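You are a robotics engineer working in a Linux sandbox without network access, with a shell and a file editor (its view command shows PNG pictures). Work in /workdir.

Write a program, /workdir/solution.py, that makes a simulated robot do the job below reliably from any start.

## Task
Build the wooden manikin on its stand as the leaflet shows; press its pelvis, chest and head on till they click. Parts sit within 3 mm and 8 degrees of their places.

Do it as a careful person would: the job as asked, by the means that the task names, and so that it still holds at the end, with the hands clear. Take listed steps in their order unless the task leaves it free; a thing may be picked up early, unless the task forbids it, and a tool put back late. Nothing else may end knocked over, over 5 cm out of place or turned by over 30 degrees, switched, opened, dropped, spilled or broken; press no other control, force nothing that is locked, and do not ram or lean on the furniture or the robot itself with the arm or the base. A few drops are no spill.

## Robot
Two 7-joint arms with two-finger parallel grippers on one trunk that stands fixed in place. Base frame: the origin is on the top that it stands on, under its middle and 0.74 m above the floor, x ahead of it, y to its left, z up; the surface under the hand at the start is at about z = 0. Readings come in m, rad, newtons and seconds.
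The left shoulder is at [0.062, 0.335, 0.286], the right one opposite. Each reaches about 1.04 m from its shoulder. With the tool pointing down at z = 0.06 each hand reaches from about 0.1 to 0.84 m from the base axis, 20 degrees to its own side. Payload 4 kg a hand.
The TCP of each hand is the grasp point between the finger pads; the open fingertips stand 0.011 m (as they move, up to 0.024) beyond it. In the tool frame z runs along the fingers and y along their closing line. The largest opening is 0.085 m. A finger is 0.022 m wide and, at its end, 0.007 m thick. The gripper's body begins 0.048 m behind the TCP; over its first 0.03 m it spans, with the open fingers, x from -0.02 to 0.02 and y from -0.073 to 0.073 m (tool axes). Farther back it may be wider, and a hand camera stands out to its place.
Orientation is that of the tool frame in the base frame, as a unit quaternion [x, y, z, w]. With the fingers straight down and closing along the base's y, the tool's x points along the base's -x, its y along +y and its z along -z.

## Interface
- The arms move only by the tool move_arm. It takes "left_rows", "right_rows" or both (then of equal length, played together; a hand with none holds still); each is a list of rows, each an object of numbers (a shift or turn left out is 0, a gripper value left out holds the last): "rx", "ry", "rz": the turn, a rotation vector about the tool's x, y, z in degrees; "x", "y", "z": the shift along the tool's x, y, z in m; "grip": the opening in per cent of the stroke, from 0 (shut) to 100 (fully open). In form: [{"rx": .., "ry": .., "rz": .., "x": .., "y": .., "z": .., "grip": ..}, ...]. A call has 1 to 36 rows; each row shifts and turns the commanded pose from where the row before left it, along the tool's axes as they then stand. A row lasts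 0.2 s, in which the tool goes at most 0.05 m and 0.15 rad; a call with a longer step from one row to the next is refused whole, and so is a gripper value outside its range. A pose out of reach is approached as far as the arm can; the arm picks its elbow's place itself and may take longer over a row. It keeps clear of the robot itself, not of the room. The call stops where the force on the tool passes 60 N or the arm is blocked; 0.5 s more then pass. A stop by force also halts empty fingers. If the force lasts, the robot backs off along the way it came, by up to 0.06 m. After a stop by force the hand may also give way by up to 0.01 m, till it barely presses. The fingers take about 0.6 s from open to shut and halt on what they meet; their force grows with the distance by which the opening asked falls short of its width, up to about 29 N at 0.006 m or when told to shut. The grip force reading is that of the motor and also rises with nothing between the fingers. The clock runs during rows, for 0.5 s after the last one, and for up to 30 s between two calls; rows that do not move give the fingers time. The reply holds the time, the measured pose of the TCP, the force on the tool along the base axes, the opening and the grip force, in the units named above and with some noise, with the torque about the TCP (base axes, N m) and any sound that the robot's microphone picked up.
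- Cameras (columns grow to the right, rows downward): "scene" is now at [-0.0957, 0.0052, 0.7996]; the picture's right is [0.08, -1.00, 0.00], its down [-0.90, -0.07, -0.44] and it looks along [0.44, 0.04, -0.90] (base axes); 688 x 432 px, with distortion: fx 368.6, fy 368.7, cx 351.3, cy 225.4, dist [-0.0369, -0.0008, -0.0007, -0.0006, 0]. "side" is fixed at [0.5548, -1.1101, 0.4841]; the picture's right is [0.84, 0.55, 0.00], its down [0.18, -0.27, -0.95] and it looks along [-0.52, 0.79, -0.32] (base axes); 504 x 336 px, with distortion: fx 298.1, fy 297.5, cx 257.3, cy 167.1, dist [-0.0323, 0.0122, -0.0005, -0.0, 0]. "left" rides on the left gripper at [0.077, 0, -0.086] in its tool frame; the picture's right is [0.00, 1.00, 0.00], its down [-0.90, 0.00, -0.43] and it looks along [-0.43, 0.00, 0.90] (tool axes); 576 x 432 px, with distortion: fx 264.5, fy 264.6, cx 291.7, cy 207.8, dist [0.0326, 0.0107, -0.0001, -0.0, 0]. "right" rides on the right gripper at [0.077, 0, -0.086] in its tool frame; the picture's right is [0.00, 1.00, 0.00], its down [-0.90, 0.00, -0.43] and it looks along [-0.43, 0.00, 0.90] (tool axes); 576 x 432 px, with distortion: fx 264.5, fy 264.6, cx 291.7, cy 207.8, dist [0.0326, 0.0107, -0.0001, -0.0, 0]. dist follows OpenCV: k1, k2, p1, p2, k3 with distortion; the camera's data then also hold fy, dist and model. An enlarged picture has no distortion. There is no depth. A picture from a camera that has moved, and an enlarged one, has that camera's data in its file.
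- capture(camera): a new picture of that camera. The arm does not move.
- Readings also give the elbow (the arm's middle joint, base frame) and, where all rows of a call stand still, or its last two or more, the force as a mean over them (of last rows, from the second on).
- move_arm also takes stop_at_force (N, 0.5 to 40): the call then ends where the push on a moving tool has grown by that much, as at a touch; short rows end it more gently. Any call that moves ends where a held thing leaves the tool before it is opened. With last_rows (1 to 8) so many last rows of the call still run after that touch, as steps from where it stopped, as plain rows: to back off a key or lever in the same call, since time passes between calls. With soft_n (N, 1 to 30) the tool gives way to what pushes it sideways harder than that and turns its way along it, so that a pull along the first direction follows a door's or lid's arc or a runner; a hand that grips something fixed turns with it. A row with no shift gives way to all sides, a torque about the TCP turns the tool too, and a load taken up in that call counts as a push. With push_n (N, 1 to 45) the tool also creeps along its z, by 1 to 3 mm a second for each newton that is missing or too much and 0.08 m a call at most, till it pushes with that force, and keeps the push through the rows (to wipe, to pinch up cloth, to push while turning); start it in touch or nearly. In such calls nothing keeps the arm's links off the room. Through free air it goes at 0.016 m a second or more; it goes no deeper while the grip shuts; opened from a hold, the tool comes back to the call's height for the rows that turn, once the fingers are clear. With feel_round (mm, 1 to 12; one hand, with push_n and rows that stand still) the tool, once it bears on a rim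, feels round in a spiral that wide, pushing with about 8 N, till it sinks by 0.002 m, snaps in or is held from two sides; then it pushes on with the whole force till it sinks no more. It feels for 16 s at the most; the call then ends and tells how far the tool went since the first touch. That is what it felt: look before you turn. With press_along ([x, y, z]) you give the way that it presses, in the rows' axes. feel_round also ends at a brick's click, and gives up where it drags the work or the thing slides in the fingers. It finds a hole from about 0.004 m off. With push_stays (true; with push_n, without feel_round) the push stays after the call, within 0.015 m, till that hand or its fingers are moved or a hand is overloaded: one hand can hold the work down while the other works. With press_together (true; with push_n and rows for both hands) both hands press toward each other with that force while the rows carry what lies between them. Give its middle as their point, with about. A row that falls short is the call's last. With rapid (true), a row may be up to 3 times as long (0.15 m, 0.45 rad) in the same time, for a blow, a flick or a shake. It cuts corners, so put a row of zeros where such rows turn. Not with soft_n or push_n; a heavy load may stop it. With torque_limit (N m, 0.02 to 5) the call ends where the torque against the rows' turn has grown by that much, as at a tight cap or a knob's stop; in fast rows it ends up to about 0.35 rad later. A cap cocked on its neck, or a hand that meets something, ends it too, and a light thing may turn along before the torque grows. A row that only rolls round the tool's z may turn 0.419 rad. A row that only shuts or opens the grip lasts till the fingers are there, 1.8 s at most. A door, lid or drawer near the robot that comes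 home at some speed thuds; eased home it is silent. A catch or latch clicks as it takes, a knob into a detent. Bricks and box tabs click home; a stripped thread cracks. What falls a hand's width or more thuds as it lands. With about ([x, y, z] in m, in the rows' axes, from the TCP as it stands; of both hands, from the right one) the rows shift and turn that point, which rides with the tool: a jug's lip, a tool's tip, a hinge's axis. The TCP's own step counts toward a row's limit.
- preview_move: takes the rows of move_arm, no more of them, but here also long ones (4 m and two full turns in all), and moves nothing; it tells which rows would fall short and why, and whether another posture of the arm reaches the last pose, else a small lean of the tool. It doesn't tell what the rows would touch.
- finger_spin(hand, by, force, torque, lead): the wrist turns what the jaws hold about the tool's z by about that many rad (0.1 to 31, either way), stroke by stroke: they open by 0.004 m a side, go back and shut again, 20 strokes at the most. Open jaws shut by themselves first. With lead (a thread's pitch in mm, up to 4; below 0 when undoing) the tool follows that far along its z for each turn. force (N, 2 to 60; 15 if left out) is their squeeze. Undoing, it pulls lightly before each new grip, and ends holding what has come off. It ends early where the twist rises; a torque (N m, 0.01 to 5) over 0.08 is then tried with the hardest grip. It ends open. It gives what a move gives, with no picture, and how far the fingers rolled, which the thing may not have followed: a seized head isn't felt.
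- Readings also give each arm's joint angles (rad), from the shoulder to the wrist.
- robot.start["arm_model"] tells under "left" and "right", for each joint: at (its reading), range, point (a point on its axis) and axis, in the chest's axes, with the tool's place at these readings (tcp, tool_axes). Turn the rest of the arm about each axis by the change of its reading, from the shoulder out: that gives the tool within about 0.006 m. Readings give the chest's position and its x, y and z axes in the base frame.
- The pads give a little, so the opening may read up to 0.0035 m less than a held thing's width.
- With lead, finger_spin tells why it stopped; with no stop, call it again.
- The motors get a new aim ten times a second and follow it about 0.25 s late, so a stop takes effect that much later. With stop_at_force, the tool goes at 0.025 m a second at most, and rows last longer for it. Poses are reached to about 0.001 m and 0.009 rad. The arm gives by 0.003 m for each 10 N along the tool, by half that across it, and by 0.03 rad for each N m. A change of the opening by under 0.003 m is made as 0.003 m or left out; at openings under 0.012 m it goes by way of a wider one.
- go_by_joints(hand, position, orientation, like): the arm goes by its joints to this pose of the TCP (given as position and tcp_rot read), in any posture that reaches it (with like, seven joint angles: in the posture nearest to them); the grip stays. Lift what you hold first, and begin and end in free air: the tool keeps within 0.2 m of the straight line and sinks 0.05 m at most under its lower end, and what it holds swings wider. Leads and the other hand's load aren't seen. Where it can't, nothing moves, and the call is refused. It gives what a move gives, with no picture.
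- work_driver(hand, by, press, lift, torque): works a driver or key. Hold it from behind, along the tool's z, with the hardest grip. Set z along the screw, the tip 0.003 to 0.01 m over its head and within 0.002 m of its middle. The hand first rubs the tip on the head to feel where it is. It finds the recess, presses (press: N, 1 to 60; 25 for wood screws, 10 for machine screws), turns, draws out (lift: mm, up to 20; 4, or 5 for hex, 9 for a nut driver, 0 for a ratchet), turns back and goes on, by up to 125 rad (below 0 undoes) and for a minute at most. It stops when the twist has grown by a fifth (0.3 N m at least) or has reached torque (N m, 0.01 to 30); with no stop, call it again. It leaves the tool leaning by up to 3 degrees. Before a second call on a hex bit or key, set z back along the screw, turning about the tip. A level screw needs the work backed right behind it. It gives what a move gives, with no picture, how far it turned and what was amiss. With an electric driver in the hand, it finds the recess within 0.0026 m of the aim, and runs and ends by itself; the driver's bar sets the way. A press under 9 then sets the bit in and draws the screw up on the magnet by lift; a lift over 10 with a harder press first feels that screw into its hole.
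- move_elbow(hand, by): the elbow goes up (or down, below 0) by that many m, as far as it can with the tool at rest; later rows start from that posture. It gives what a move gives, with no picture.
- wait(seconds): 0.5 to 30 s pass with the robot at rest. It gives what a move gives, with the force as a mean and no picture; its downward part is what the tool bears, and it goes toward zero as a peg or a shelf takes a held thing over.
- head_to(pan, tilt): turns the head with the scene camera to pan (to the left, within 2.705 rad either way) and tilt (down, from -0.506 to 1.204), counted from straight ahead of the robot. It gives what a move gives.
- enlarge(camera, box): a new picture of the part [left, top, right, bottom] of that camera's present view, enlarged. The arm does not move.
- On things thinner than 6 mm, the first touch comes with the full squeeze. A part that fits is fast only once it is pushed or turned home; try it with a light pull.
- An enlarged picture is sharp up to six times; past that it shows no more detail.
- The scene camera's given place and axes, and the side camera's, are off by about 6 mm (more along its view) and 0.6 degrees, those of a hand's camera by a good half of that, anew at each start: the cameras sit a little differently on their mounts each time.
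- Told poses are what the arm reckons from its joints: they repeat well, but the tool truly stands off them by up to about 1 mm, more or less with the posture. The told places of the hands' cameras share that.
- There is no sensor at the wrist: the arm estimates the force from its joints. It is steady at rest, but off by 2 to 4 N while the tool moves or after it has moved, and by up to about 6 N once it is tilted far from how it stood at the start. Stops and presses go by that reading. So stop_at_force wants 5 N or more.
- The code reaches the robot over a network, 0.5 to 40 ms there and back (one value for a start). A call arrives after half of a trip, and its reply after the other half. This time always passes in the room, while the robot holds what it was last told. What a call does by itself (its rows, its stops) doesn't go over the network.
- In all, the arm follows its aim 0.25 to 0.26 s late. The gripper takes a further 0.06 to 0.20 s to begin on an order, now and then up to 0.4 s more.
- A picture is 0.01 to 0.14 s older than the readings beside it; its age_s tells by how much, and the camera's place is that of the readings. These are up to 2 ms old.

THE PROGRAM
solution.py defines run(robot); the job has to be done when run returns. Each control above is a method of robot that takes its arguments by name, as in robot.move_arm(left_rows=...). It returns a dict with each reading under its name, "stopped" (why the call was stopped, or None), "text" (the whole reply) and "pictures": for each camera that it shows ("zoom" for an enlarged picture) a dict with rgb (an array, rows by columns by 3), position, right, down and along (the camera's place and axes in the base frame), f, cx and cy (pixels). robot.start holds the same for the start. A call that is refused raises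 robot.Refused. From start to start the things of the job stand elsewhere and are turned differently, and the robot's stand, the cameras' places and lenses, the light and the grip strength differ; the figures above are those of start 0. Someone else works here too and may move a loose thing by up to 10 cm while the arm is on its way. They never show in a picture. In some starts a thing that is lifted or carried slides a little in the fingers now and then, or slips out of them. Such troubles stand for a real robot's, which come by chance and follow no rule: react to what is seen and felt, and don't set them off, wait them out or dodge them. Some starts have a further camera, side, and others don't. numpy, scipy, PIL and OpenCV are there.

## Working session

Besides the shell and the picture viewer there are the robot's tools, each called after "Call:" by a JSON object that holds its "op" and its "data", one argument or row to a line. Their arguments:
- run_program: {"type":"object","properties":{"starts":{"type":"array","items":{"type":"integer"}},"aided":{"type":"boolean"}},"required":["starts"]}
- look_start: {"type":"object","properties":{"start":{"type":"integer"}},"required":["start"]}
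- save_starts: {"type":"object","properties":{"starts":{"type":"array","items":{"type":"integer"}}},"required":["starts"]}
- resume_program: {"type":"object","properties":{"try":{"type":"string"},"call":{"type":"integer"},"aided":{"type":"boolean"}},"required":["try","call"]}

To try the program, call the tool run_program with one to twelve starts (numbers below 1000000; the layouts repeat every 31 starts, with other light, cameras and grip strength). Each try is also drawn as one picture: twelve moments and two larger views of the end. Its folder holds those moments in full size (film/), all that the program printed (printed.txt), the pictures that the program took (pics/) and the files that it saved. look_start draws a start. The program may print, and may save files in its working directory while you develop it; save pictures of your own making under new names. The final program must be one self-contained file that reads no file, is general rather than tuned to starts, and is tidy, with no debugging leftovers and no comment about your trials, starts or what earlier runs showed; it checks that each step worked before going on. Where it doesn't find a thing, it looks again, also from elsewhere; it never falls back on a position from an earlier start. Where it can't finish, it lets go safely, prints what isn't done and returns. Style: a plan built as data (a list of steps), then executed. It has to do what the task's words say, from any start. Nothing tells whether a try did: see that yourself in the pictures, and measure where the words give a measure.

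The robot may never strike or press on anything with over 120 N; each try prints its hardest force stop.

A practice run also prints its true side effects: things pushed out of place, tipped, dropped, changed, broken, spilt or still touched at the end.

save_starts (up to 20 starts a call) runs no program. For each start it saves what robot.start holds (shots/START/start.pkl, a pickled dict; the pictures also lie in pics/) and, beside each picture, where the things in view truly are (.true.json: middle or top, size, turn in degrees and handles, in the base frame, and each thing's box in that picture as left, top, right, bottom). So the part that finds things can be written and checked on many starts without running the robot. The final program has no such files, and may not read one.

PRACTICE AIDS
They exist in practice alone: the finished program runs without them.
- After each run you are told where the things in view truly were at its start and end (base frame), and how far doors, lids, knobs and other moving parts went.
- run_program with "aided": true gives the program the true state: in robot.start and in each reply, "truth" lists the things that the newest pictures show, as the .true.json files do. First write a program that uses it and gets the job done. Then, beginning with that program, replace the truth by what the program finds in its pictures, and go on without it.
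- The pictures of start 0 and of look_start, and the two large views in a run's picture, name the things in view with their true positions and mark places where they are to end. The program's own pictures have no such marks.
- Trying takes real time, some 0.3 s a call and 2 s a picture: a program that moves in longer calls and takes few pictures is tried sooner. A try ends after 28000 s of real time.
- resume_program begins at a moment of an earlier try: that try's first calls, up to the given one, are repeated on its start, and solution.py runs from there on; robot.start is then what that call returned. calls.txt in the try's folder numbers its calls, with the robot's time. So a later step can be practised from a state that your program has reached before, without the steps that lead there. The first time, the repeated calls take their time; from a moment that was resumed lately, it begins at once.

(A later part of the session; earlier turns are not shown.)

```bash
cd /workdir && cat dev/e_arm.py
```

```text
from d_survey import *


# ---------------------------------------------------------------- arms

class Trouble(Exception):
    """A step did not go as it should."""


class NoWay(Trouble):
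    """A move cannot be made, and nothing has been met."""


class Chain:
    """Kinematics of one arm, from the model that the robot gives."""

    def __init__(self, model, chest):
        self.low, self.high = np.array(model["range"]).T
        points, axes = apply(chest, model["point"]), unit(model["axis"]) @ chest[:3, :3].T
        self.points, self.axes = np.zeros((7, 3)), np.zeros((7, 3))
        undo = np.eye(4)
        for i, reading in enumerate(model["at"]):
            self.points[i], self.axes[i] = place(undo, points[i]), undo[:3, :3] @ axes[i]
            back = rot(axes[i], -reading)
            undo = undo @ frame(back, points[i] - back @ points[i])
        tool = frame(Rotation.from_matrix(np.array(model["tool_axes"]).T).as_matrix(), model["tcp"])
        self.tool = undo @ chest @ tool
        self.shoulder = np.r_[self.points[0, :2], self.points[1, 2]]
        self.upper, self.fore, self.wrist = np.diff(np.r_[self.points[[1, 3, 5], 2], self.tool[2, 3]])
        self.signs = np.sign(self.axes[:, 1] + self.axes[:, 2])

    def forward(self, q):
        """Tool poses, joint points and joint axes for a batch of postures."""
        pose = np.broadcast_to(np.eye(4), q.shape[:-1] + (4, 4))
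        points, axes = [], []
        for i in range(7):
            points.append(place(pose, self.points[i]))
            axes.append(pose[..., :3, :3] @ self.axes[i])
            turn = rot(self.axes[i], q[..., i])
            pose = pose @ frame(turn, self.points[i] - turn @ self.points[i])
        return pose @ self.tool, np.stack(points, -2), np.stack(axes, -2)

    def postures(self, tools, swivels):
        """Closed-form postures (poses, choices, 7) for the given elbow swivels; NaN where out of reach."""
        def split(m, sign):
            return (np.arctan2(sign * m[..., 1, 2], sign * m[..., 0, 2]), sign * np.arccos(np.clip(m[..., 2, 2], -1, 1)),
                    np.arctan2(sign * m[..., 2, 1], -sign * m[..., 2, 0]))
        reach = tools[:, :3, 3] - self.wrist * tools[:, :3, 2] - self.shoulder
        cosine = (norm(reach) ** 2 - self.upper ** 2 - self.fore ** 2) / (2 * self.upper * self.fore)
        elbow = np.where(np.abs(cosine) < 1, np.arccos(np.clip(cosine, -1, 1)), np.nan)
        lean = angle_between(reach, EZ) - np.arctan2(self.fore * np.sin(elbow), self.upper + self.fore * np.cos(elbow))
        upright = rot(EZ, np.arctan2(reach[:, 1], reach[:, 0])) @ rot(EY, lean)
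        upper = rot(unit(reach)[:, None], swivels) @ upright[:, None]
        wrist = np.swapaxes(upper @ rot(EY, elbow)[:, None], -1, -2) @ (tools[:, None, :3, :3] @ self.tool[:3, :3].T)
        elbow = np.broadcast_to(elbow[:, None], upper.shape[:2])
        found = [np.stack(split(upper, a) + (elbow,) + split(wrist, b), -1) for a in (1, -1) for b in (1, -1)]
        return np.concatenate(found, 1) * self.signs

    def solve(self, tools, q, rounds=3):
        """The postures next to q that reach the poses, and by how much they miss them."""
        for i in range(rounds + 1):
            now, points, axes = self.forward(q)
            spin = np.cross(now[..., :3, :3], tools[..., :3, :3], axis=-2).sum(-1) / 2
            miss = np.concatenate([tools[..., :3, 3] - now[..., :3, 3], 0.3 * spin], -1)
            if i == rounds:
                return q, norm(miss)
            rate = np.concatenate([np.cross(axes, now[..., None, :3, 3] - points), 0.3 * axes], -1)
            square = np.swapaxes(rate, -1, -2) @ rate + 1e-4 * np.eye(6)
            q = q + np.clip((rate @ np.linalg.solve(square, miss[..., None]))[..., 0], -0.4, 0.4)

    def slack(self, q):
        """How far the postures are from the nearest joint limit."""
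        return np.nan_to_num(np.minimum(q - self.low, self.high - q).min(-1), nan=-1)


class Obstacles:
    """What a moving arm must keep off: boxes (pose, half sizes), spheres and points."""

    def __init__(self, boxes, balls=np.zeros((0, 4)), points=np.zeros((0, 3))):
        self.boxes, self.balls, self.tree = boxes, balls, cKDTree(points, balanced_tree=False, compact_nodes=False)

    def plus(self, boxes=(), balls=np.zeros((0, 4))):
        more = copy(self)
        more.boxes, more.balls = self.boxes + list(boxes), np.concatenate([self.balls, balls])
        return more

    def gap(self, centres, radii, enough=0.03):
        """The least free distance round each set of spheres, counted up to what is enough."""
        flat = centres.reshape(-1, 3)
        radii = np.broadcast_to(radii, centres.shape[:-1]).ravel()
        near = np.empty(len(flat))
        for group, largest in ((radii <= 0.012, 0.012), (radii > 0.012, 0.06)):
            near[group] = self.tree.query(flat[group], eps=0.02, distance_upper_bound=largest + enough)[0]
        bound = radii.max() + enough
        low, high = flat.min(0) - bound, flat.max(0) + bound
        for pose, half in self.boxes:
            if (np.abs(pose[:3, 3] - (low + high) / 2) < np.abs(pose[:3, :3]) @ half + (high - low) / 2).all():
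                x, y, z = np.abs(pose[:3, :3].T @ (flat - pose[:3, 3]).T) - half[:, None]
                outside = np.sqrt(np.maximum(x, 0) ** 2 + np.maximum(y, 0) ** 2 + np.maximum(z, 0) ** 2)
                near = np.minimum(near, outside + np.minimum(np.maximum(np.maximum(x, y), z), 0))
        close = self.balls[((self.balls[:, :3] + self.balls[:, 3:] > low) & (self.balls[:, :3] - self.balls[:, 3:] < high)).all(1)]
        if len(close):
            near = np.minimum(near, (cdist(close[:, :3], flat) - close[:, 3:]).min(0))
        return np.minimum((near - radii).reshape(centres.shape[:-1]).min(-1), enough)

    def gap_at(self, tools, balls, enough=0.03):
        return self.gap(apply(tools, balls[..., :3]), balls[..., 3], enough)


class Link:
    """Calls the robot and keeps its latest readings."""

    def __init__(self, robot):
        self.robot, self.state = robot, dict(robot.start)
        self.clicks = 0

    def call(self, control, **arguments):
        try:
            reply = getattr(self.robot, control)(**arguments)
        except self.robot.Refused as refusal:
            raise NoWay(f"{control} was refused: {refusal}") from None
        self.state.update(reply)
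        self.clicks += any(sound in str(reply.get("heard")) for sound in ("snap", "click"))
        return reply


class Camera:
    """One of the robot's cameras."""

    def __init__(self, link, name):
        self.link, self.name, self.lens = link, name, link.robot.start["pictures"][name]
        self.size = np.array(self.lens["rgb"].shape[1::-1])
        self.tint = np.zeros(2)

    def box_round(self, pose, points, margin=8):
        """The part of the raw picture in which the points show, or None."""
        local = apply(inverse(pose), points)
        rays = local[:, :2] / np.maximum(local[:, 2:], 0.01)
        squares = np.minimum(np.sum(rays ** 2, 1, keepdims=True), 2)
        bend = np.ravel(self.lens.get("dist", (0, 0)))
        pixels = rays * (1 + bend[0] * squares + bend[1] * squares ** 2) * self.lens["f"] + (self.lens["cx"], self.lens["cy"])
        middle, half = (pixels.max(0) + pixels.min(0)) / 2, np.maximum(np.ptp(pixels, axis=0) / 2 + margin, self.size / 12)
        low, high = np.maximum(middle - half, 0), np.minimum(middle + half, self.size)
        return np.r_[low, high] if (high - low > 24).all() else None

    def halves(self):
        """The left and right part of the picture above the fingers."""
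        return np.array([(0, 0, 0.53, 0.57), (0.47, 0, 1, 0.57)]) * np.tile(self.size, 2)

    def enlarge(self, box):
        return self.link.call("enlarge", camera=self.name, box=[int(edge) for edge in box])["pictures"]["zoom"]


TOLD_MOUNT = frame(rot(EY, -np.arcsin(0.43)) @ rot(EZ, np.pi / 2), (0.077, 0, -0.086))
SWIVELS = np.arange(-60, 61, 15) * DEG
JOINT_WEIGHTS = np.array([1.0, 1.0, 0.8, 0.8, 0.5, 0.6, 0.35])
HOME = np.array([-1.2, -0.05, 0, 1.6, 0, 1.4, np.pi / 2])
READY = np.array([0.3, 0.3, 0, 1.7, 0, 1.1, np.pi / 2])
FULL_GAP = 0.085
HAND_BODY = np.array([ball for ball in hand_balls(FULL_GAP) if ball[3] > 0.012])
HAND_BULK = np.r_[HAND_BODY, [(0, 0, 0.005, 0.025), (0, 0, -0.04, 0.03)],
                  [(0, side * y, z, radius) for side in (1, -1) for y, z, radius in ((0.036, 0, 0.026), (0.045, -0.045, 0.034))]]


class Arm:
    """One arm with its gripper and camera."""

    def __init__(self, link, hand, rng):
        start = link.robot.start
        self.link, self.hand, self.rng = link, hand, rng
        self.chain = Chain(start["arm_model"][hand], frame(np.array(start["chest axes"]).T, start["chest position"]))
        self.camera, self.mount = Camera(link, hand), TOLD_MOUNT
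        self.column = np.array([(*self.chain.shoulder[:2], z, 0.059 if z < 0.2 else 0.064) for z in np.linspace(0, self.chain.shoulder[2], 12)])
        self.aim = self.pose        # the pose last asked for
        self.load = None            # the part in the fingers, posed in the tool's axes,
        self.width = 0.0            # and how wide it is between them
        self.trail = []             # the poses that lead back to the free air
        self.stops = []             # the postures that it has come through

    def reading(self, name):
        return np.array(self.link.state[f"{self.hand}_{name}"])

    @property
    def pose(self):
        return frame(Rotation.from_quat(self.reading("tcp_rot")).as_matrix(), self.reading("position"))

    @property
    def joints(self):
        return self.reading("joint angles")

    @property
    def gap(self):
        return float(self.reading("finger_gap"))

    @property
    def force(self):
        return self.reading("contact_force")

    @property
    def carried(self):
        return Body(self.load.kind, self.pose @ self.load.pose)

    @property
    def holding(self):
        return self.load is not None and self.gap > 0.6 * self.width and self.reading("grip_force") > 8

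    def exact_pose(self):
        """The tool's pose by the camera's told place: a little off, but without noise, so good for small differences."""
        return told_pose(self.link.call("capture", camera=self.hand)["pictures"][self.hand]) @ inverse(TOLD_MOUNT)

    # Where the arm's links are, and which postures serve.

    def tool_balls(self):
        balls = hand_balls(self.gap)
        return balls if self.load is None else np.concatenate([balls, carried_balls(self.load.kind, self.load.pose)])

    def link_balls(self, points):
        share = np.linspace(0, 1, 7)[:, None]
        return np.concatenate([points[..., None, a, :] * (1 - share) + points[..., None, a + 2, :] * share for a in (1, 3)], -2)

    def balls(self, joints=None, fine=False):
        """Spheres that cover the arm, as it stands or in another posture."""
        tool, points, _ = self.chain.forward(self.joints if joints is None else joints)
        hand, links = hand_balls(self.gap) if fine else HAND_BULK, self.link_balls(points)
        return np.concatenate([np.c_[apply(self.pose if joints is None else tool, hand[:, :3]), hand[:, 3]],
                               np.c_[links, np.full(len(links), 0.058)], self.column])

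    def clearance(self, postures, obstacles, balls):
        tools, points, _ = self.chain.forward(postures)
        hand, links = apply(tools, balls[:, :3]), self.link_balls(points)
        few = np.r_[np.flatnonzero(balls[:, 3] > 0.012), np.arange(0, len(balls), 6)]
        own = (norm(hand[:, few, None] - links[:, None, :7]) - balls[few, 3:] - 0.065).min((1, 2))
        return np.minimum.reduce([obstacles.gap(hand, balls[:, 3]), obstacles.gap(links[:, 4:], 0.06), own])

    def within_reach(self, tools):
        stretch = norm(place(tools, -self.chain.wrist * EZ) - self.chain.shoulder)
        return (stretch > 0.27) & (stretch < 0.73)

    def strain(self, postures):
        """How awkward the postures are."""
        return (0.4 * np.abs(postures[..., 2]) + 0.15 * np.abs(postures[..., 4]) + 4 * np.maximum(postures[..., 0] - 1.6, 0)
                + 3 * np.maximum(0.35 - self.chain.slack(postures), 0) + 3 * np.maximum(0.6 - postures[..., 3], 0))

    def rough_postures(self, tools, near, swivels=SWIVELS, slack=0.1):
        """For each pose its closed-form postures and what they cost from near; inf for those that don't serve."""
        postures = self.chain.postures(tools, swivels)
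        cost = self.strain(postures) + 0.3 * norm((postures - near) * JOINT_WEIGHTS)
        serves = (self.chain.slack(postures) > slack) & (np.abs(postures[..., 2]) < 1.9) & (postures[..., 3] > 0.35)
        return postures, np.where(serves, cost, np.inf)

    def posture_for(self, tools, obstacles, margin, slack):
        """The best posture for the first pose from which the arm also reaches the others, or None."""
        postures, cost = (found[0] for found in self.rough_postures(tools[:1], READY, slack=slack))
        for index in np.argsort(cost)[:4]:
            if np.isfinite(cost[index]):
                first = self.chain.solve(tools[0], postures[index])[0]
                solved, miss = self.chain.solve(tools, np.tile(first, (len(tools), 1)), 5)
                if miss.max() < 0.001 and self.chain.slack(solved).min() > 0.7 * slack and solved[:, 3].min() > 0.3:
                    if self.clearance(solved, obstacles, HAND_BODY).min() > margin:
                        return first
        return None

    # Moves through free air.

    def route(self, goal, obstacles, direct=True):
        """Postures that lead to the goal, from a road map whose edges are checked as they are needed."""
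        balls, ends = self.tool_balls(), np.array([self.joints, goal])
        room = self.clearance(ends, obstacles, balls)

        def clear(postures):
            needed = (room - 0.003 + 0.06 * cdist(postures * JOINT_WEIGHTS, ends * JOINT_WEIGHTS)).min(1)
            return self.clearance(postures, obstacles, balls) > np.minimum(needed, 0.02)

        def passable(a, b):
            postures = np.linspace(a, b, int(np.abs(a - b) @ JOINT_WEIGHTS / 0.025) + 3)
            return all(clear(postures[first::3]).all() for first in range(3))

        if direct and passable(*ends):
            return [goal]
        for scatter in (0.15, 0.3, 0.5, 0.8):
            share = np.clip(self.rng.uniform(-0.2, 1.2, (200, 1)), 0, 1)
            nodes = ends[0] + share * (ends[1] - ends[0]) + self.rng.normal(0, scatter, (200, 7))
            nodes = np.concatenate([np.reshape(self.stops[-12:] * direct, (-1, 7)), nodes])
            nodes = np.concatenate([ends, nodes[(self.chain.slack(nodes) > 0.06) & (nodes[:, 1] > -0.55) & (np.abs(nodes[:, 5]) < 1.85) & clear(nodes)]])
            places = np.c_[nodes * JOINT_WEIGHTS, 4 * self.chain.forward(nodes)[0][:, :3, 3]]
            lengths, checked = cdist(places, places) + 0.2, {(0, 1): False}
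            while len(checked) < 70:
                before = dijkstra(lengths, indices=0, return_predecessors=True)[1]
                path = [1]
                while path[0] > 0:
                    path.insert(0, before[path[0]])
                if path[0] < 0:
                    break
                for a, b in zip(path, path[1:]):
                    if (a, b) not in checked:
                        checked[a, b] = passable(nodes[a], nodes[b])
                    if not checked[a, b]:
                        lengths[a, b] = lengths[b, a] = 0
                        break
                else:
                    return list(nodes[path[1:]])
        raise NoWay(f"the {self.hand} arm has no free way")

    def jump(self, tool, posture):
        reply = self.link.call("go_by_joints", hand=self.hand, position=tool[:3, 3].tolist(),
                               orientation=Rotation.from_matrix(tool[:3, :3]).as_quat().tolist(), like=posture.tolist())
        self.aim = tool
        if reply["stopped"] or norm(self.pose[:3, 3] - tool[:3, 3]) > 0.01:
            self.aim = self.pose
            raise Trouble(f"the {self.hand} arm was stopped on its way: {reply['stopped']}")

    def swing(self, start, goal, tool=None):
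        """Goes along the straight line in the joints, in pieces that stay near a straight line in the room and that the robot accepts."""
        if np.abs(self.joints - start).max() > 0.5:
            raise NoWay(f"the {self.hand} arm has taken another posture")
        tools = self.chain.forward(np.linspace(start, goal, 21))[0]
        path = tools[:, :3, 3]
        if norm(path - np.linspace(path[0], path[-1], 21)).max() < 0.12 and path[:, 2].min() > path[[0, -1], 2].min() - 0.03:
            try:
                return self.jump(tools[-1] if tool is None else tool, goal)
            except NoWay:
                if np.abs(goal - start).max() < 0.2:
                    raise
        self.swing(start, (start + goal) / 2)
        self.swing((start + goal) / 2, goal, tool)

    def travel(self, goal, obstacles, tool=None):
        """Goes to a posture through free air; where the robot refuses a leg of the way, it tries another way."""
        if np.abs(goal - self.joints).max() < 0.15 and tool is None:
            return
        for tries in range(5):
            stops = [self.joints] + self.route(goal, obstacles, direct=tries == 0)
            try:
                for i in range(1, len(stops)):
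                    self.stops.append(stops[i - 1])
                    self.swing(stops[i - 1], stops[i], tool if i == len(stops) - 1 else None)
                return
            except NoWay:
                higher = raised(self.aim, 0.04)
                if obstacles.gap_at(higher, self.tool_balls()) > 0.02:
                    self.slide(higher, tolerance=0.05)
        raise NoWay(f"the {self.hand} arm finds no way")

    def visit(self, tools, costs, obstacles):
        """Goes to the cheapest of the poses that can be reached, and tells whether there was one."""
        balls, failures = self.tool_balls(), 0
        postures, strain = self.rough_postures(tools, self.joints)
        costs = costs[:, None] + strain
        order = np.argsort(costs, axis=None)[:min(np.isfinite(costs).sum(), 4000)]
        for first in range(0, len(order), 200):
            which, choice = np.unravel_index(order[first:first + 200], costs.shape)
            free = self.clearance(postures[which, choice], obstacles, HAND_BULK) > 0.02
            for i, j in zip(which[free], choice[free]):
                if np.isfinite(costs[i, j]):
                    posture, miss = self.chain.solve(tools[i], postures[i, j])
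                    if miss < 0.001 and self.chain.slack(posture) > 0.07 and self.clearance(posture[None], obstacles, balls)[0] > 0.02:
                        try:
                            self.travel(posture, obstacles, tools[i])
                            return True
                        except NoWay:
                            failures += 1
                            costs[norm((postures - posture) * JOINT_WEIGHTS) < 1.0] = np.inf
                            if failures == 3:
                                return False
        return False

    # Straight moves and the fingers.

    def glide(self, *goals, step=0.012, rest=0, **options):
        """Goes along straight lines through the goals, and gives the reply."""
        rows = []
        for goal in goals:
            for pose in line_of(self.aim, goal, step, 4 * DEG):
                change, self.aim = inverse(self.aim) @ pose, pose
                values = np.r_[change[:3, 3], rot_vector(change[:3, :3]) / DEG]
                rows.append(dict(zip(("x", "y", "z", "rx", "ry", "rz"), values.tolist())))
        rows += [{"x": 0.0}] * rest
        for first in range(0, len(rows), 36):
            reply = self.link.call("move_arm", **{f"{self.hand}_rows": rows[first:first + 36]}, **options)
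            if reply["stopped"]:
                self.aim = self.pose
                break
        return reply

    def slide(self, *goals, tolerance=0.003, **options):
        """A glide that must meet nothing."""
        for way in (goals, goals[-1:]):
            reply = self.glide(*way, **options)
            if not reply["stopped"] and norm(self.pose[:3, 3] - goals[-1][:3, 3]) < 0.003:
                return
            self.aim = self.pose
            if reply["stopped"] or norm(self.force) > 12:
                raise Trouble(f"the {self.hand} hand was stopped: {reply['stopped']}")
        if norm(self.pose[:3, 3] - goals[-1][:3, 3]) > tolerance:
            raise Trouble(f"the {self.hand} hand falls short of its goal")

    def push(self, force, **options):
        """Bears on what the hand touches with so many newtons."""
        self.glide(rest=10, push_n=force, **options)
        self.aim = self.pose

    def grip(self, gap):
        share = float(np.clip(100 * gap / FULL_GAP, 0, 100))
        self.link.call("move_arm", **{f"{self.hand}_rows": [{"grip": share}, {"x": 0.0}]})

    def enter(self, *goals, **options):
        """A slide out of the free air, which can be retraced."""
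        for goal in goals:
            self.trail.append(self.aim)
            self.slide(goal, **options)

    def withdraw(self, legs=None):
        """Retraces the trail, or so many legs of it."""
        for _ in range(legs or len(self.trail)):
            self.slide(self.trail[-1], tolerance=0.03)
            self.trail.pop()
```

```bash
cd /workdir && cat dev/f_room.py
```

```text
from e_arm import *


# ---------------------------------------------------------------- the room

def box_between(low, high):
    return shift((np.array(low) + high) / 2), (np.array(high) - low) / 2


def viewpoints(arm, eyes, target, rolls, aside=0.0):
    """Tool poses that put the camera at the eyes, with the target in the part of the picture that the fingers leave free."""
    along = unit(target - eyes)
    right = unit(np.cross(along, EZ) - 0.001 * EY)
    axes = np.stack([right, np.cross(along, right), along], -1) @ rot(EZ, rolls) @ rot(EX, -17 * DEG) @ rot(EY, aside)
    return frame(axes, eyes) @ inverse(arm.mount)


def direction(azimuth, elevation):
    return np.stack(np.broadcast_arrays(np.cos(azimuth) * np.cos(elevation), np.sin(azimuth) * np.cos(elevation), np.sin(elevation)), -1)


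TABLE = box_between((-1, -2, -0.5), (2, 2, 0))
MAST_FOOT = box_between((-0.1, -0.047, 0), (0.072, 0.047, 0.11))
MAST = np.r_[np.c_[np.linspace((-0.01, 0, 0.1), (-0.12, 0, 0.8), 24), np.full(24, 0.036)], [(-0.12, 0, 0.82, 0.13)]]


class Room:
    """The robot, what it knows of its surroundings, and how it looks at them."""

    def __init__(self, robot):
        self.link, self.rng = Link(robot), np.random.default_rng(0)
        self.arms = [Arm(self.link, hand, self.rng) for hand in HANDS]
        self.stand = None
        self.loose, self.built = [], []     # the parts that lie about, and those that sit in their places
        self.clutter = np.zeros((0, 3))     # points of other things on the table
        self.boards = []
        self.missed = []                    # tool poses at which a grasp has failed
        self.furniture = [box_between((0.68, -2, 0), (2, 2, 2)), box_between((0.4, -2, 0), (1, 2, 0.28))]
        self.unseen = [box_between((-0.05, -2, 0), (1, 2, 0.18))]

    def other(self, arm):
        return self.arms[arm is self.arms[0]]

    def ground(self):
        return Obstacles([TABLE] + self.boards, points=self.disc())

    def floor(self, points):
        """The height of the table, a board or the stand's disc under or just beside each point."""
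        height = STAND_HEIGHT * (norm((points - self.stand.pose[:3, 3])[..., :2]) < STAND_RADIUS + 0.002)
        for pose, half in self.boards:
            height = np.maximum(height, BOARD_HEIGHT * (np.abs(apply(inverse(pose), points))[..., :2] < half[:2] + 0.002).all(-1))
        return height

    def things(self, arm, without=(), extra=(), parked=False):
        """Everything but the ground that an arm must keep off, with the other arm as it stands or parked."""
        bodies = [body for body in self.loose + self.built + list(extra) if body not in without]
        if self.other(arm).load is not None and not parked:
            bodies.append(self.other(arm).carried)
        points = [self.clutter] + [body.skin for body in bodies]
        if self.stand is not None:
            points.append(self.stand.skin[self.stand.skin[:, 2] > STAND_HEIGHT + 0.001])
        balls = np.concatenate([MAST, arm.column, self.other(arm).balls(HOME if parked else None)])
        return Obstacles([MAST_FOOT] + self.furniture + self.unseen, balls, np.concatenate(points))

    def disc(self):
        return self.stand.skin[self.stand.skin[:, 2] < STAND_HEIGHT + 0.001]

    def airspace(self, arm, parked=False):
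        """The bounds for long moves, which also keep out of the layer in which a part may have come to stand unseen."""
        return self.things(arm, parked=parked).plus([box_between((-0.05, -2, -1), (2, 2, 0.075))])

    def look(self, arm, points=None, box=None):
        """An enlarged view of the points from where the hand is, or None if they are out of sight."""
        box = arm.camera.box_round(arm.pose @ arm.mount, points) if box is None else box
        if box is None:
            return None
        picture = arm.camera.enlarge(box)
        screens = np.concatenate([MAST] + [each.balls(fine=True) for each in self.arms])
        return View(picture, arm.pose @ arm.mount, arm.camera.tint, screens)

    def peer(self, arm, eye, target, scatter=0.04, rolls=(0, np.pi), aside=0.0):
        """Brings the hand's camera near the eye, looking at the target; tells whether that could be done."""
        moves = self.rng.normal(0, 1, (150, 3)) * np.linspace(0, 2 * scatter, 150)[:, None]
        turns = self.rng.normal(0, 1, 150) * np.linspace(0, 0.5, 150)
        tools = viewpoints(arm, eye + moves, target, self.rng.choice(rolls, 150) + turns, aside)
        return arm.visit(tools, norm(moves) / scatter + 2 * np.abs(turns), self.airspace(arm))

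    def watch(self, arm, points, taken, keep_off=np.zeros((0, 4))):
        """A view of the points from the side, across the directions that are taken already; None if there is none to be had."""
        target, count = points.mean(0), 2500
        nearest = 0.13 + 1.1 * norm(points - target).max()
        azimuth, elevation, distance = self.rng.uniform((-np.pi, 8 * DEG, nearest), (np.pi, 50 * DEG, nearest + 0.22), (count, 3)).T
        eyes = target + distance[:, None] * direction(azimuth, elevation)
        tools = viewpoints(arm, eyes, target, self.rng.uniform(-np.pi, np.pi, count), self.rng.uniform(-25, 25, count) * DEG)
        costs = 8 * distance + 2 * np.abs(elevation - 22 * DEG)
        for view in taken:
            alike = np.cos(azimuth - np.arctan2(*(view.pose[:2, 3] - target[:2])[::-1])) ** 2
            costs += 3 * alike + 2 * alike ** 4
        obstacles = self.airspace(arm).plus(balls=keep_off)
        free = np.flatnonzero(arm.within_reach(tools))
        free = free[obstacles.gap_at(tools[free], HAND_BULK) > 0.02] if len(free) else free
        screens = np.concatenate([MAST, arm.column, self.other(arm).balls(fine=True)])
        few = points[::1 + len(points) // 40]
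        costs[free] += [6 * hidden(eyes[i], few, screens).mean() for i in free]
        return self.look(arm, points) if len(free) and arm.visit(tools[free], costs[free], obstacles) else None

    def park(self, arm):
        arm.travel(HOME, self.airspace(arm))

    def make_way(self, arm):
        """Parks the other arm, so that this one can withdraw."""
        try:
            self.park(self.other(arm))
        except NoWay:
            if Obstacles([], self.other(arm).balls()).gap_at(np.array(arm.trail), HAND_BULK).min() < 0.005:
                raise

    # Getting ready.

    def raise_hands(self):
        for arm in self.arms:
            high = frame(arm.pose[:3, :3], np.maximum(arm.pose[:3, 3], (-1, -1, 0.36)))
            if norm(high[:3, 3] - arm.pose[:3, 3]) > 0.005:
                arm.slide(high, step=0.03)

    def find_stand(self):
        """Looks over the table from several places till the stand's white soles show."""
        grid = Grid((-0.05, -1, 0), (0.7, 1.1, 0), 0.004)
        for x, y in ((0.2, 0.25), (0.2, -0.1), (0.25, 0.6), (0.35, 0.1), (0.35, 0.45), (0.25, -0.45)):
            arm = self.arms[y < 0]
            self.park(self.other(arm))
            if not self.peer(arm, np.array([x, y, 0.55]), np.array([0.27, y, 0])):
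                continue
            for spot in dark_discs(self.look(arm, box=np.r_[0, 0, arm.camera.size]), grid):
                guess = shift((*spot, STAND_HEIGHT))
                view = self.look(arm, apply(guess, STAND.pieces[0]))
                pose = view and match_marks(view, guess, np.arange(0, 180, 5) * DEG)
                if pose is not None:
                    self.stand = Body(STAND, frame(rot(EZ, np.arctan2(pose[1, 0], pose[0, 0])), (*pose[:2, 3], STAND_HEIGHT)))
                    x, y = pose[:2, 3]
                    self.furniture = [box_between((x + 0.47, -2, 0), (2, 2, 2)), box_between((-1, y + 0.97, 0), (2, 2, 2)),
                                      box_between((-0.05, -2, 0), (1, y - 0.47, 0.16)),
                                      box_between((0.42, -2, 0), (1, y - 0.47, 0.28))]
                    self.unseen = [box_between((0, y - 0.5, 0), (1, y + 0.5, 0.09)),
                                   box_between((x + 0.21, y - 0.35, 0), (1, y + 0.35, 0.28))]
                    return
        raise Trouble("the stand is not to be seen")

    def calibrate(self, arm):
        """Finds how the hand's camera sits on its mount, from views of the stand's soles."""
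        self.park(self.other(arm))
        target = place(self.stand.pose, SOLE_MARKS.mean((0, 1)))
        toward = np.arctan2(*(arm.chain.shoulder - target)[1::-1])
        far = norm((arm.chain.shoulder - target)[:2]) > 0.65
        sightings, tints = [], []
        for distance, azimuth, elevation, roll, aside in CALIBRATION:
            eye = target + distance * direction(toward + azimuth * DEG / (1 + far), (elevation - 12 * far) * DEG)
            if not self.peer(arm, eye, target, 0.03, [roll * DEG], aside * DEG):
                continue
            view = self.look(arm, apply(self.stand.pose, STAND.pieces[0] * 1.15))
            pose = view and match_marks(view, self.stand.pose, [0])
            if pose is not None:
                sightings.append((arm.pose, inverse(view.pose) @ pose))
                ring = apply(pose, STAND.pieces[0][:40] * (1.2, 1.2, 1))
                tints.append([sample(hue, view.project(ring[view.shows(ring)])[None])[0] for hue in view.hues])
        if len(sightings) < 4:
            raise Trouble(f"the {arm.hand} camera does not see the stand well enough")
        arm.camera.tint = arm.camera.tint + np.median(np.concatenate(tints, 1), 1)
        tools, seen = np.array(sightings).swapaxes(0, 1)
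        marks = SOLE_MARKS[:, ::12].reshape(-1, 3)
        wanted = apply(seen, marks)

        def misfit(x):
            stand = nudged(self.stand.pose, np.r_[x[6:9], 0, 0, x[9]])
            local = apply(inverse(tools @ nudged(arm.mount, x[:6])) @ stand, marks)
            across = local[..., :2] * wanted[..., 2:] / local[..., 2:] - wanted[..., :2]
            middle = across.mean(1, keepdims=True)
            return np.r_[middle.ravel() / 0.0005, (across - middle).ravel() / 0.0002, x[:6] / spread(5, 0.6), x[8] / 0.001]

        x = least_squares(misfit, np.zeros(10), x_scale=0.001, loss="soft_l1").x
        arm.mount, self.stand.pose = nudged(arm.mount, x[:6]), nudged(self.stand.pose, np.r_[x[6:8], 0, 0, 0, x[9]])

    def overview(self, scatter):
        """Views of the whole table round the stand, from near and far."""
        views = []
        y = self.stand.pose[1, 3]
        for ahead, left in OVERVIEW + self.rng.normal(0, scatter, (len(OVERVIEW), 2)):
            arm = self.arms[bool(y + left < 0)]
            self.park(self.other(arm))
            if self.peer(arm, np.array([ahead, y + left, 0.49 + 2 * scatter]), np.array([0.25, y + 0.9 * left, 0])):
                views += [self.look(arm, box=box) for box in arm.camera.halves()]
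        return views

    def survey(self, wanted):
        """Finds the parts that lie about, and what stands round them; while some are missing, it looks again from elsewhere."""
        y, views = self.stand.pose[1, 3], []
        for scatter, more in ((0, 0), (0.05, 0.12)):
            views += self.overview(scatter)
            grid = Grid((0.04 - more, y - 0.47 - more), (0.52 + more / 2, y + 0.42), 0.002)
            self.loose = find_parts(views, grid, wanted, self.built)
            if len(self.loose) == len(wanted):
                break
        self.boards, pegs = find_boards(views, grid, self.loose + self.built)
        wood = find_clutter(views, grid, self.loose + self.built)
        self.clutter = np.concatenate([wood[(wood[:, 1] < y + 0.38) & (wood[:, 0] > 0.03)], pegs])
        leaflet = find_leaflet(views, self.stand)
        self.unseen = [self.unseen[-1] if leaflet is None else leaflet]


# Distance, azimuth from the arm's side, elevation, roll, and how far aside the picture shows the stand.
CALIBRATION = ((0.38, 0, 70, 0, 0), (0.25, -40, 60, 0, 25), (0.36, -50, 50, 60, -25), (0.25, 0, 45, 90, 0),
               (0.37, 0, 45, 0, 25), (0.25, 45, 55, -60, -25), (0.36, 50, 55, -90, 10), (0.27, 10, 75, -20, -10))
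OVERVIEW = ((0.12, -0.34), (0.4, -0.34), (0.4, -0.12), (0.12, -0.12), (0.12, 0.12), (0.4, 0.12), (0.4, 0.34), (0.12, 0.34))
```

```bash
cd /workdir && cat dev/g_plan.py
```

```text
from f_room import *


# ---------------------------------------------------------------- choosing a grasp

PAD_WIDTH, PAD_LENGTH = 0.022, 0.037
FINGERTIPS = np.array([(x * PAD_WIDTH / 2, y, 0) for x in (-1, 1) for y in (-0.01, -0.001, 0.001, 0.01)])
SAFE_HEIGHT, LEAST_LIFT = 0.10, 0.03
HEADROOM = np.array([(0, 0, 0.2, 0.06)])        # where a hand is that takes a part


def aloft(tool, balls, least=0.01):
    """The pose over this one from which long moves can start."""
    return raised(tool, max(SAFE_HEIGHT - np.min(apply(tool, balls[:, :3])[:, 2] - balls[:, 3]), least))


def way_in(tool, balls, back):
    """From the free air down, and then along the fingers to the pose."""
    stage = tool @ shift(-back * EZ)
    return [aloft(stage, balls), stage, tool]


def way_up(tool, balls):
    """With a part: straight up off its peg, and then back along the fingers and on to the free air."""
    return way_in(raised(tool, LEAST_LIFT), balls, 0.03)[::-1]


def swept(way):
    return np.concatenate([way[:1]] + [line_of(a, b, 0.008) for a, b in zip(way, way[1:])])


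def symmetries(kind):
    count = kind.turns or 36
    return frame(rot(EZ, np.arange(count) * 2 * np.pi / count))


def shortfall(value, wish, scale):
    return (np.maximum(wish - value, 0) / scale) ** 2


def lean(tools):
    return angle_between(tools[..., :3, 2], -EZ)


def finger_axes(closing, down, rng):
    """Tool axes that close along these lines, with the fingers coming from above or aslant."""
    closing = closing * rng.choice((-1, 1), (len(closing), 1))
    along = rot(closing, rng.uniform(-75, 75, len(closing)) * DEG) @ unit(down - closing * (closing @ down)[:, None])[..., None]
    return np.stack([np.cross(closing, along[..., 0]), closing, along[..., 0]], -1)


def skin_from(kind, tools):
    """The x, y and z of a part's skin in the axes of each tool."""
    points = thinned(kind.skin, 0.0035).astype(np.float32)
    return np.moveaxis((points - np.float32(tools[:, None, :3, 3])) @ np.float32(tools[:, :3, :3]), -1, 0)


def under_pads(x, z, more=0.0):
    """Which points lie between the pads, counted from the middle of the fingertips."""
    return (np.abs(x) < PAD_WIDTH / 2 + more) & (z < more) & (z > -PAD_LENGTH)


def needed_lift(room, tips, widths):
    """How far the fingertips must be raised to be clear of what lies under them."""
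    corners = apply(tips, FINGERTIPS + np.sign(FINGERTIPS) * EY * widths[:, None, None] / 2)
    return np.maximum(np.max(room.floor(corners) - corners[..., 2], 1) + room.rng.uniform(0.001, 0.003, len(tips)), 0)


def grips_at(tips, widths):
    """The part's poses in the tool's axes, from those of the fingertips in the part's axes."""
    return inverse(tips @ shift(-finger_reach(np.minimum(widths, FULL_GAP))[:, None] * EZ))


def proper_grips(room, part, count):
    """Random pinches at a part's holds: its poses in the tool's axes, its widths, and their costs."""
    kind, rng, down = part.kind, room.rng, -part.pose[2, :3]
    holds = [kind.holds[i] for i in rng.integers(len(kind.holds), size=count)]
    start, end, enough = (np.array([getattr(hold, name) for hold in holds]) * MM for name in ("start", "end", "width"))
    across = np.cross(EZ, down + 0.08 * rng.standard_t(2, (count, 3)))
    closing = unit([any_way if hold.closing is None else hold.closing for hold, any_way in zip(holds, across)])
    spots = frame(finger_axes(closing, down, rng), start + rng.random((count, 1)) * (end - start))
    x, y, z = skin_from(kind, spots)
    meant = 2 * np.max(np.abs(y) * (np.hypot(x, z) < 0.005), 1)
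    reach = np.c_[rng.triangular(-0.008, 0, 0.008, count), np.zeros(count), rng.uniform(0.002, 0.014, count)]
    sinking = down @ spots[:, :3, :3] * (1, 0, 1)
    reach -= sinking * (needed_lift(room, part.pose @ spots @ shift(reach), meant) / np.maximum(norm(sinking) ** 2, 0.5))[:, None]
    aside, _, bite = reach.T
    width = 2 * np.max(np.abs(y) * under_pads(x - aside[:, None], z - bite[:, None]), 1).astype(float)
    edges = np.array([bite, PAD_WIDTH / 2 - np.abs(aside)])
    cost = np.array([hold.cost for hold in holds]) + shortfall(edges.min(0), 0.008, 0.004) + shortfall(edges.sum(0), 0.01, 0.0025)
    good = (edges.min(0) > 0.001) & (width > enough) & (width < np.minimum(meant + 0.0025, 0.076)) & (np.abs(closing @ down) < 0.6)
    return grips_at(spots @ shift(reach), width)[good], width[good], cost[good]


def makeshift_grips(room, part, count):
    """The same for pinches anywhere, if the pads meet the part at two spots that face each other and are not steep."""
    kind, rng, down = part.kind, room.rng, -part.pose[2, :3]
    closing = unit(unit(np.cross(down, rng.normal(0, 1, (count, 3)))) + down * rng.normal(0, 0.25, (count, 1)))
    tips = frame(finger_axes(closing, down, rng), kind.skin[rng.integers(len(kind.skin), size=count)])
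    tips, width = tips @ shift(rng.uniform((-0.008, 0, 0.002), (0.008, 0, 0.016), (count, 3))), None
    for _ in range(3):
        if width is not None:
            tips = shift(-down * needed_lift(room, part.pose @ tips, width)[:, None]) @ tips
        x, y, z = skin_from(kind, tips)
        heights = np.where(under_pads(x, z), [y, -y], np.float32(-0.1))
        sides = heights.max(2)
        tips, width = tips @ shift((sides[0] - sides[1])[:, None] / 2 * EY), np.maximum(sides.sum(0), 0).astype(float)
    touching = heights > sides[..., None] - 0.0007
    spots = np.stack([np.sum(touching * each, 2) / touching.sum(2) for each in (x, z)], -1)
    askew = norm(spots[0] - spots[1]) / np.maximum(width, 0.001)
    steep = np.max(np.where(under_pads(x, z, 0.004), [y, -y], np.float32(-0.1)).max(2) - sides, 0) / 0.004
    edge = np.minimum(PAD_WIDTH / 2 - np.abs(spots[..., 0]), -spots[..., 1]).min(0)
    cost = 4 + (askew / 0.15) ** 2 + (steep / 0.12) ** 2 + shortfall(edge, 0.007, 0.002)
    good = (width > 0.005) & (width < 0.076) & (askew < 0.4) & (steep < 0.35) & (edge > 0.003)
    return grips_at(tips, width)[good], width[good], cost[good]


@dataclass
class Pinches:
    """Ways for one hand to take a part where it lies."""
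    grips: np.ndarray           # the part's poses in the tool's axes
    widths: np.ndarray
    gaps: np.ndarray            # the openings with which the hand comes
    costs: np.ndarray


@dataclass
class Target:
    """Where a part is to go: its pose there, and from how high above it comes straight down."""
    pose: np.ndarray
    rise: float
    turns: np.ndarray           # those that leave it as good as it is
    drop: float = 0.0           # how far it falls when it is let go there


@dataclass
class Delivery:
    """How a held part gets to its target, and the hand away from it."""
    pose: np.ndarray            # the part's, turned as suits the hand
    way: list                   # of the tool, to where the part hovers over its place
    posture: np.ndarray         # at the way's start
    gap: float                  # the opening that lets it go
    cost: float


@dataclass
class Grasp:
    arm: Arm
    part: Body
    grip: np.ndarray            # the part's pose in the tool's axes
    width: float
    gap: float                  # the opening with which the hand comes
    posture: np.ndarray         # at the start of its way in
    target: Target
    cost: float


class Planner:
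    """Chooses how one arm takes a part and brings it to a target."""

    def __init__(self, room, arm, part, without=(), ease=0):
        self.room, self.arm, self.part, self.without = room, arm, part, [part, *without]
        self.ease = ease * 0.002            # how much of the usual margins may be used up,
        self.slack = 0.1 - 0.05 * ease      # in the room and in the joints
        self.ground = room.ground()
        self.before = room.things(arm, self.without, extra=[part], parked=True)
        self.carrying = room.things(arm, self.without, parked=True)
        self.target = self.after = self.poses = None

    def toward(self, target):
        self.target, self.poses = target, target.pose @ target.turns
        self.after = self.room.things(self.arm, self.without, extra=[Body(self.part.kind, target.pose)], parked=True)
        return self

    def tightness(self, things, tools, balls):
        """The cost of passing so near to other things and to the ground; inf where it is too near."""
        free, height = things.gap_at(tools, balls, 0.007), self.ground.gap_at(tools, balls, 0.003)
        cost = shortfall(free, 0.007, 0.003) + shortfall(height, 0.003, 0.002)
        return np.where(np.minimum(free, height) > 0.001 - self.ease, cost, np.inf)

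    def best_opening(self, things, tools, widths):
        """For each pose the opening that leaves the most room, and its cost."""
        gaps, costs = np.zeros(len(tools)), np.full(len(tools), np.inf)
        open_ones = np.arange(len(tools))
        for room in (0.0025, 0.0045, 0.007):
            if len(open_ones):
                cost = self.tightness(things, tools[open_ones], np.array([hand_balls(width + 2 * room) for width in widths[open_ones]]))
                better = cost < costs[open_ones]
                open_ones = open_ones[better]
                gaps[open_ones], costs[open_ones] = np.minimum(widths[open_ones] + 2 * room, FULL_GAP), cost[better]
        return gaps, costs

    def best_release(self, tools, widths):
        """For each pose at the target the opening that lets the part go, and the cost of the hand's being there, shut or open."""
        gaps, costs = self.best_opening(self.after, tools, widths)
        if len(tools):
            costs = np.maximum(costs, self.tightness(self.carrying, tools, np.array([hand_balls(width) for width in widths])))
        return gaps, costs

    def rough_cost(self, tools, things):
        """How awkward the poses are for the arm; inf where they are out of reach or the hand's body has no room."""
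        cost = np.full(len(tools), np.inf)
        maybe = np.flatnonzero((lean(tools) < 100 * DEG) & self.arm.within_reach(tools))
        if len(maybe):
            maybe = maybe[things.plus([TABLE]).gap_at(tools[maybe], HAND_BODY, 0.005) > 0.004 - self.ease]
        if len(maybe):
            cost[maybe] = self.arm.rough_postures(tools[maybe], READY, SWIVELS[::2], self.slack)[1].min(1)
        return cost + shortfall(-lean(tools), -45 * DEG, 40 * DEG)

    def falling(self, tools):
        """The cost of letting the part fall at the target; it is higher where the part would roll off the lower finger."""
        return self.target.drop / 0.006 * (1 + (tools[:, 2, 1] / 0.2) ** 2)

    def delivery(self, grip, width, pose, gap):
        """The delivery with this grip and turn if its whole way is clear, else None."""
        hand, load = hand_balls(width), carried_balls(self.part.kind, grip)
        both, tool = np.concatenate([hand, load]), pose @ inverse(grip)
        way = way_in(raised(tool, self.target.rise), both, 0.06)
        out = way_in(tool, hand_balls(gap), 0.05)
        cost = max(self.tightness(self.carrying, swept(way + [tool]), hand).max(),
                   self.tightness(self.after, swept(out), hand_balls(gap)).max())
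        if cost == np.inf or self.carrying.gap_at(swept(way), load).min() < 0.003 - self.ease:
            return None
        posture = self.arm.posture_for(np.array(way + out), self.carrying, 0.008 - 5 * self.ease, self.slack)
        if posture is None or self.carrying.gap_at(np.array([way[0], out[0]]), both).min() < 0.012 - 4 * self.ease:
            return None
        return Delivery(pose, way, posture, gap, cost)

    def deliver(self, grip, width):
        """The best delivery of a part that is in the hand already, or None."""
        tools = self.poses @ inverse(grip)
        awkward = self.rough_cost(tools, self.after) + self.falling(tools)
        gaps, tight = self.best_release(tools, np.full(len(tools), width))
        best, limit = None, np.inf
        for i in np.argsort(awkward + tight):
            found = awkward[i] + tight[i] < limit and self.delivery(grip, width, self.poses[i], gaps[i])
            if found and awkward[i] + found.cost < limit:
                best, limit = found, awkward[i] + found.cost - 0.1
        return best

    def pinches(self, grips, widths, costs, limit):
        """Those of the grips for which the hand has room where the part lies."""
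        picks = self.part.pose @ inverse(grips)
        costs = costs + self.rough_cost(picks, self.before)
        for missed in self.room.missed:
            change = np.abs(inverse(missed) @ picks)
            costs += 5 * ((norm(change[:, :3, 3]) < 0.02) & (change[:, 1, 1] > 0.9) & (change[:, 2, 2] > 0.9))
        gaps, maybe = np.zeros(len(grips)), costs < limit
        gaps[maybe], tight = self.best_opening(self.before, picks[maybe], widths[maybe])
        costs[maybe] += tight
        return Pinches(*(each[costs < limit] for each in (grips, widths, gaps, costs)))

    def pickup(self, grip, width, gap):
        """The posture from which the hand gets to this grip and away with the part, or None."""
        tool, hand = self.part.pose @ inverse(grip), hand_balls(gap)
        both = np.concatenate([hand_balls(width), carried_balls(self.part.kind, grip)])
        way, lift = way_in(tool, hand, 0.045), way_up(tool, both)
        if (self.tightness(self.before, swept(way), hand).max() == np.inf
                or self.carrying.gap_at(swept([tool, lift[0]]), hand_balls(width)).min() < 0.001 - self.ease
                or self.carrying.gap_at(swept(lift), both).min() < 0.001 - self.ease
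                or min(self.before.gap_at(way[0], hand), self.carrying.gap_at(lift[-1], both)) < 0.012 - 4 * self.ease):
            return None
        return self.arm.posture_for(np.array(way + lift), self.carrying, 0.004 - self.ease, self.slack)

    def grasp(self, pinches, limit):
        """The best of the pinches that allows a delivery and costs less than the limit, or None."""
        grips, widths = pinches.grips, pinches.widths
        which = np.repeat(np.flatnonzero(pinches.costs < limit), min(len(self.poses), 3))
        poses = self.poses[(np.arange(len(which)) * 13) % len(self.poses)]
        seats = poses @ inverse(grips[which])
        costs = pinches.costs[which] + self.rough_cost(seats, self.after) + self.falling(seats)
        order, best = np.argsort(costs), None
        for batch in (order[first:first + 60] for first in range(0, len(order), 60)):
            batch = batch[costs[batch] < limit]
            releases, tight = self.best_release(seats[batch], widths[which[batch]])
            for j in np.argsort(costs[batch] + tight)[:8]:
                i, cost = which[batch[j]], costs[batch[j]]
                if cost + tight[j] < limit and pinches.costs[i] < limit:
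                    posture = self.pickup(grips[i], widths[i], pinches.gaps[i])
                    if posture is None:
                        pinches.costs[i] = np.inf
                        continue
                    delivery = self.delivery(grips[i], widths[i], poses[batch[j]], releases[j])
                    if delivery and cost + delivery.cost < limit:
                        best = Grasp(self.arm, self.part, grips[i], widths[i], pinches.gaps[i], posture, self.target, cost + delivery.cost)
                        limit = best.cost - 0.2
        return best


def best_grasp(room, parts, target, limit, without=(), ease=0, counts=(600, 3000)):
    """The best way for either arm to bring one of the parts to the target, or None."""
    planners, best = [Planner(room, arm, part, without, ease).toward(target) for part in parts for arm in room.arms], None
    for count in counts:
        for planner in planners:
            found = planner.grasp(planner.pinches(*proper_grips(room, planner.part, count), limit), limit)
            if found:
                best, limit = found, found.cost - 0.2
        if best is not None and best.cost < 2.5:
            break
    return best


def laid(room, kind, spot, turn):
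    """The pose in which a part with this rotation has its middle over the spot and touches what is under it."""
    height = room.floor(np.array([(*spot[:2], 0)]))[0] - ((kind.corners - kind.middle) @ turn[2]).min()
    return frame(turn, np.r_[spot[:2], height] - turn @ kind.middle)


def settled(room, kind, pose):
    """The part as it comes to rest when it is let go in this pose: it tips till its weight is lowest."""
    turn, corners = pose[:3, :3], kind.corners - kind.skin.mean(0)
    for angle in np.geomspace(3 * DEG, DEG, 50):
        turns = np.concatenate([[turn], rot(direction(np.arange(0, 360, 15) * DEG, 0), angle) @ turn])
        turn = turns[(turns[:, 2] @ corners.T).min(1).argmax()]
    return Body(kind, laid(room, kind, place(pose, kind.middle), turn))


def resting_places(room, part, downs):
    """Random poses in which the part would rest on a free, level spot, with one of these directions down.

    Where it is too low to topple, it may also be let go a little higher.
    """
    kind, things = part.kind, room.things(room.arms[0], without=[part], parked=True)
    centre = room.stand.pose[:2, 3]
    for _ in range(2000):
        spot = room.rng.uniform((0.15, centre[1] - 0.34), (0.44, centre[1] + 0.33))
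        beyond = min([(np.abs(place(inverse(pose), (*spot, 0))[:2]) - half[:2]).max() for pose, half in room.boards], default=1)
        if abs(beyond) > kind.radius and norm(spot - centre) > 0.12:
            turn = rot(EZ, room.rng.uniform(0, 2 * np.pi)) @ turn_onto(downs[room.rng.integers(len(downs))], -EZ)
            pose = laid(room, kind, spot, turn)
            lift = room.rng.choice((0, 0.004, 0.008, 0.012)) * (np.ptp(kind.corners @ turn[2]) < kind.radius)
            if things.gap_at(pose, kind.balls) > 0.015:
                yield Target(raised(pose, lift), 0.008, symmetries(kind) if kind.turns or turn[2, 2] > 0.999 else np.eye(4)[None], lift)


def best_detour(room, part, target, limit, without=(), ease=0):
    """A grasp that sets the part down somewhere else: where the target, if there is one, is in good reach."""
    grips = [np.concatenate(each) for each in zip(proper_grips(room, part, 4000), makeshift_grips(room, part, 6000))]
    planners, best = [Planner(room, arm, part, without, ease) for arm in room.arms], None
    stocks = [planner.pinches(*grips, limit) for planner in planners]
    for tries, rest in zip(range(150), resting_places(room, part, part.kind.lays + [-part.pose[2, :3]])):
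        spare = limit - min(stock.costs.min(initial=np.inf) for stock in stocks)
        if spare < 0 or best is not None and tries > 4 * best.cost:
            break
        if target is None:
            onward = shortfall(planners[0].carrying.gap_at(shift(rest.pose[:3, 3]), HEADROOM, 0.12), 0.12, 0.035)
        else:
            second = best_grasp(room, [settled(room, part.kind, rest.pose)], target, min(spare, 4.5), [part, *without], counts=(500,))
            onward = np.inf if second is None else second.cost
        for planner, stock in zip(planners, stocks):
            first = onward < limit and planner.toward(rest).grasp(stock, limit - onward)
            if first:
                first.cost += onward
                best, limit = first, first.cost - 0.2
    return best


def best_move(room, parts, target, limit, without=(), ease=0):
    """The best grasp that brings one of the parts to the target, at once or by way of another spot; or None."""
    best = best_grasp(room, parts, target, limit, without, ease)
    for part in parts:
        if best is None or best.cost > 7:
            best = best_detour(room, part, target, limit if best is None else best.cost - 2, without, ease) or best
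    return best
```

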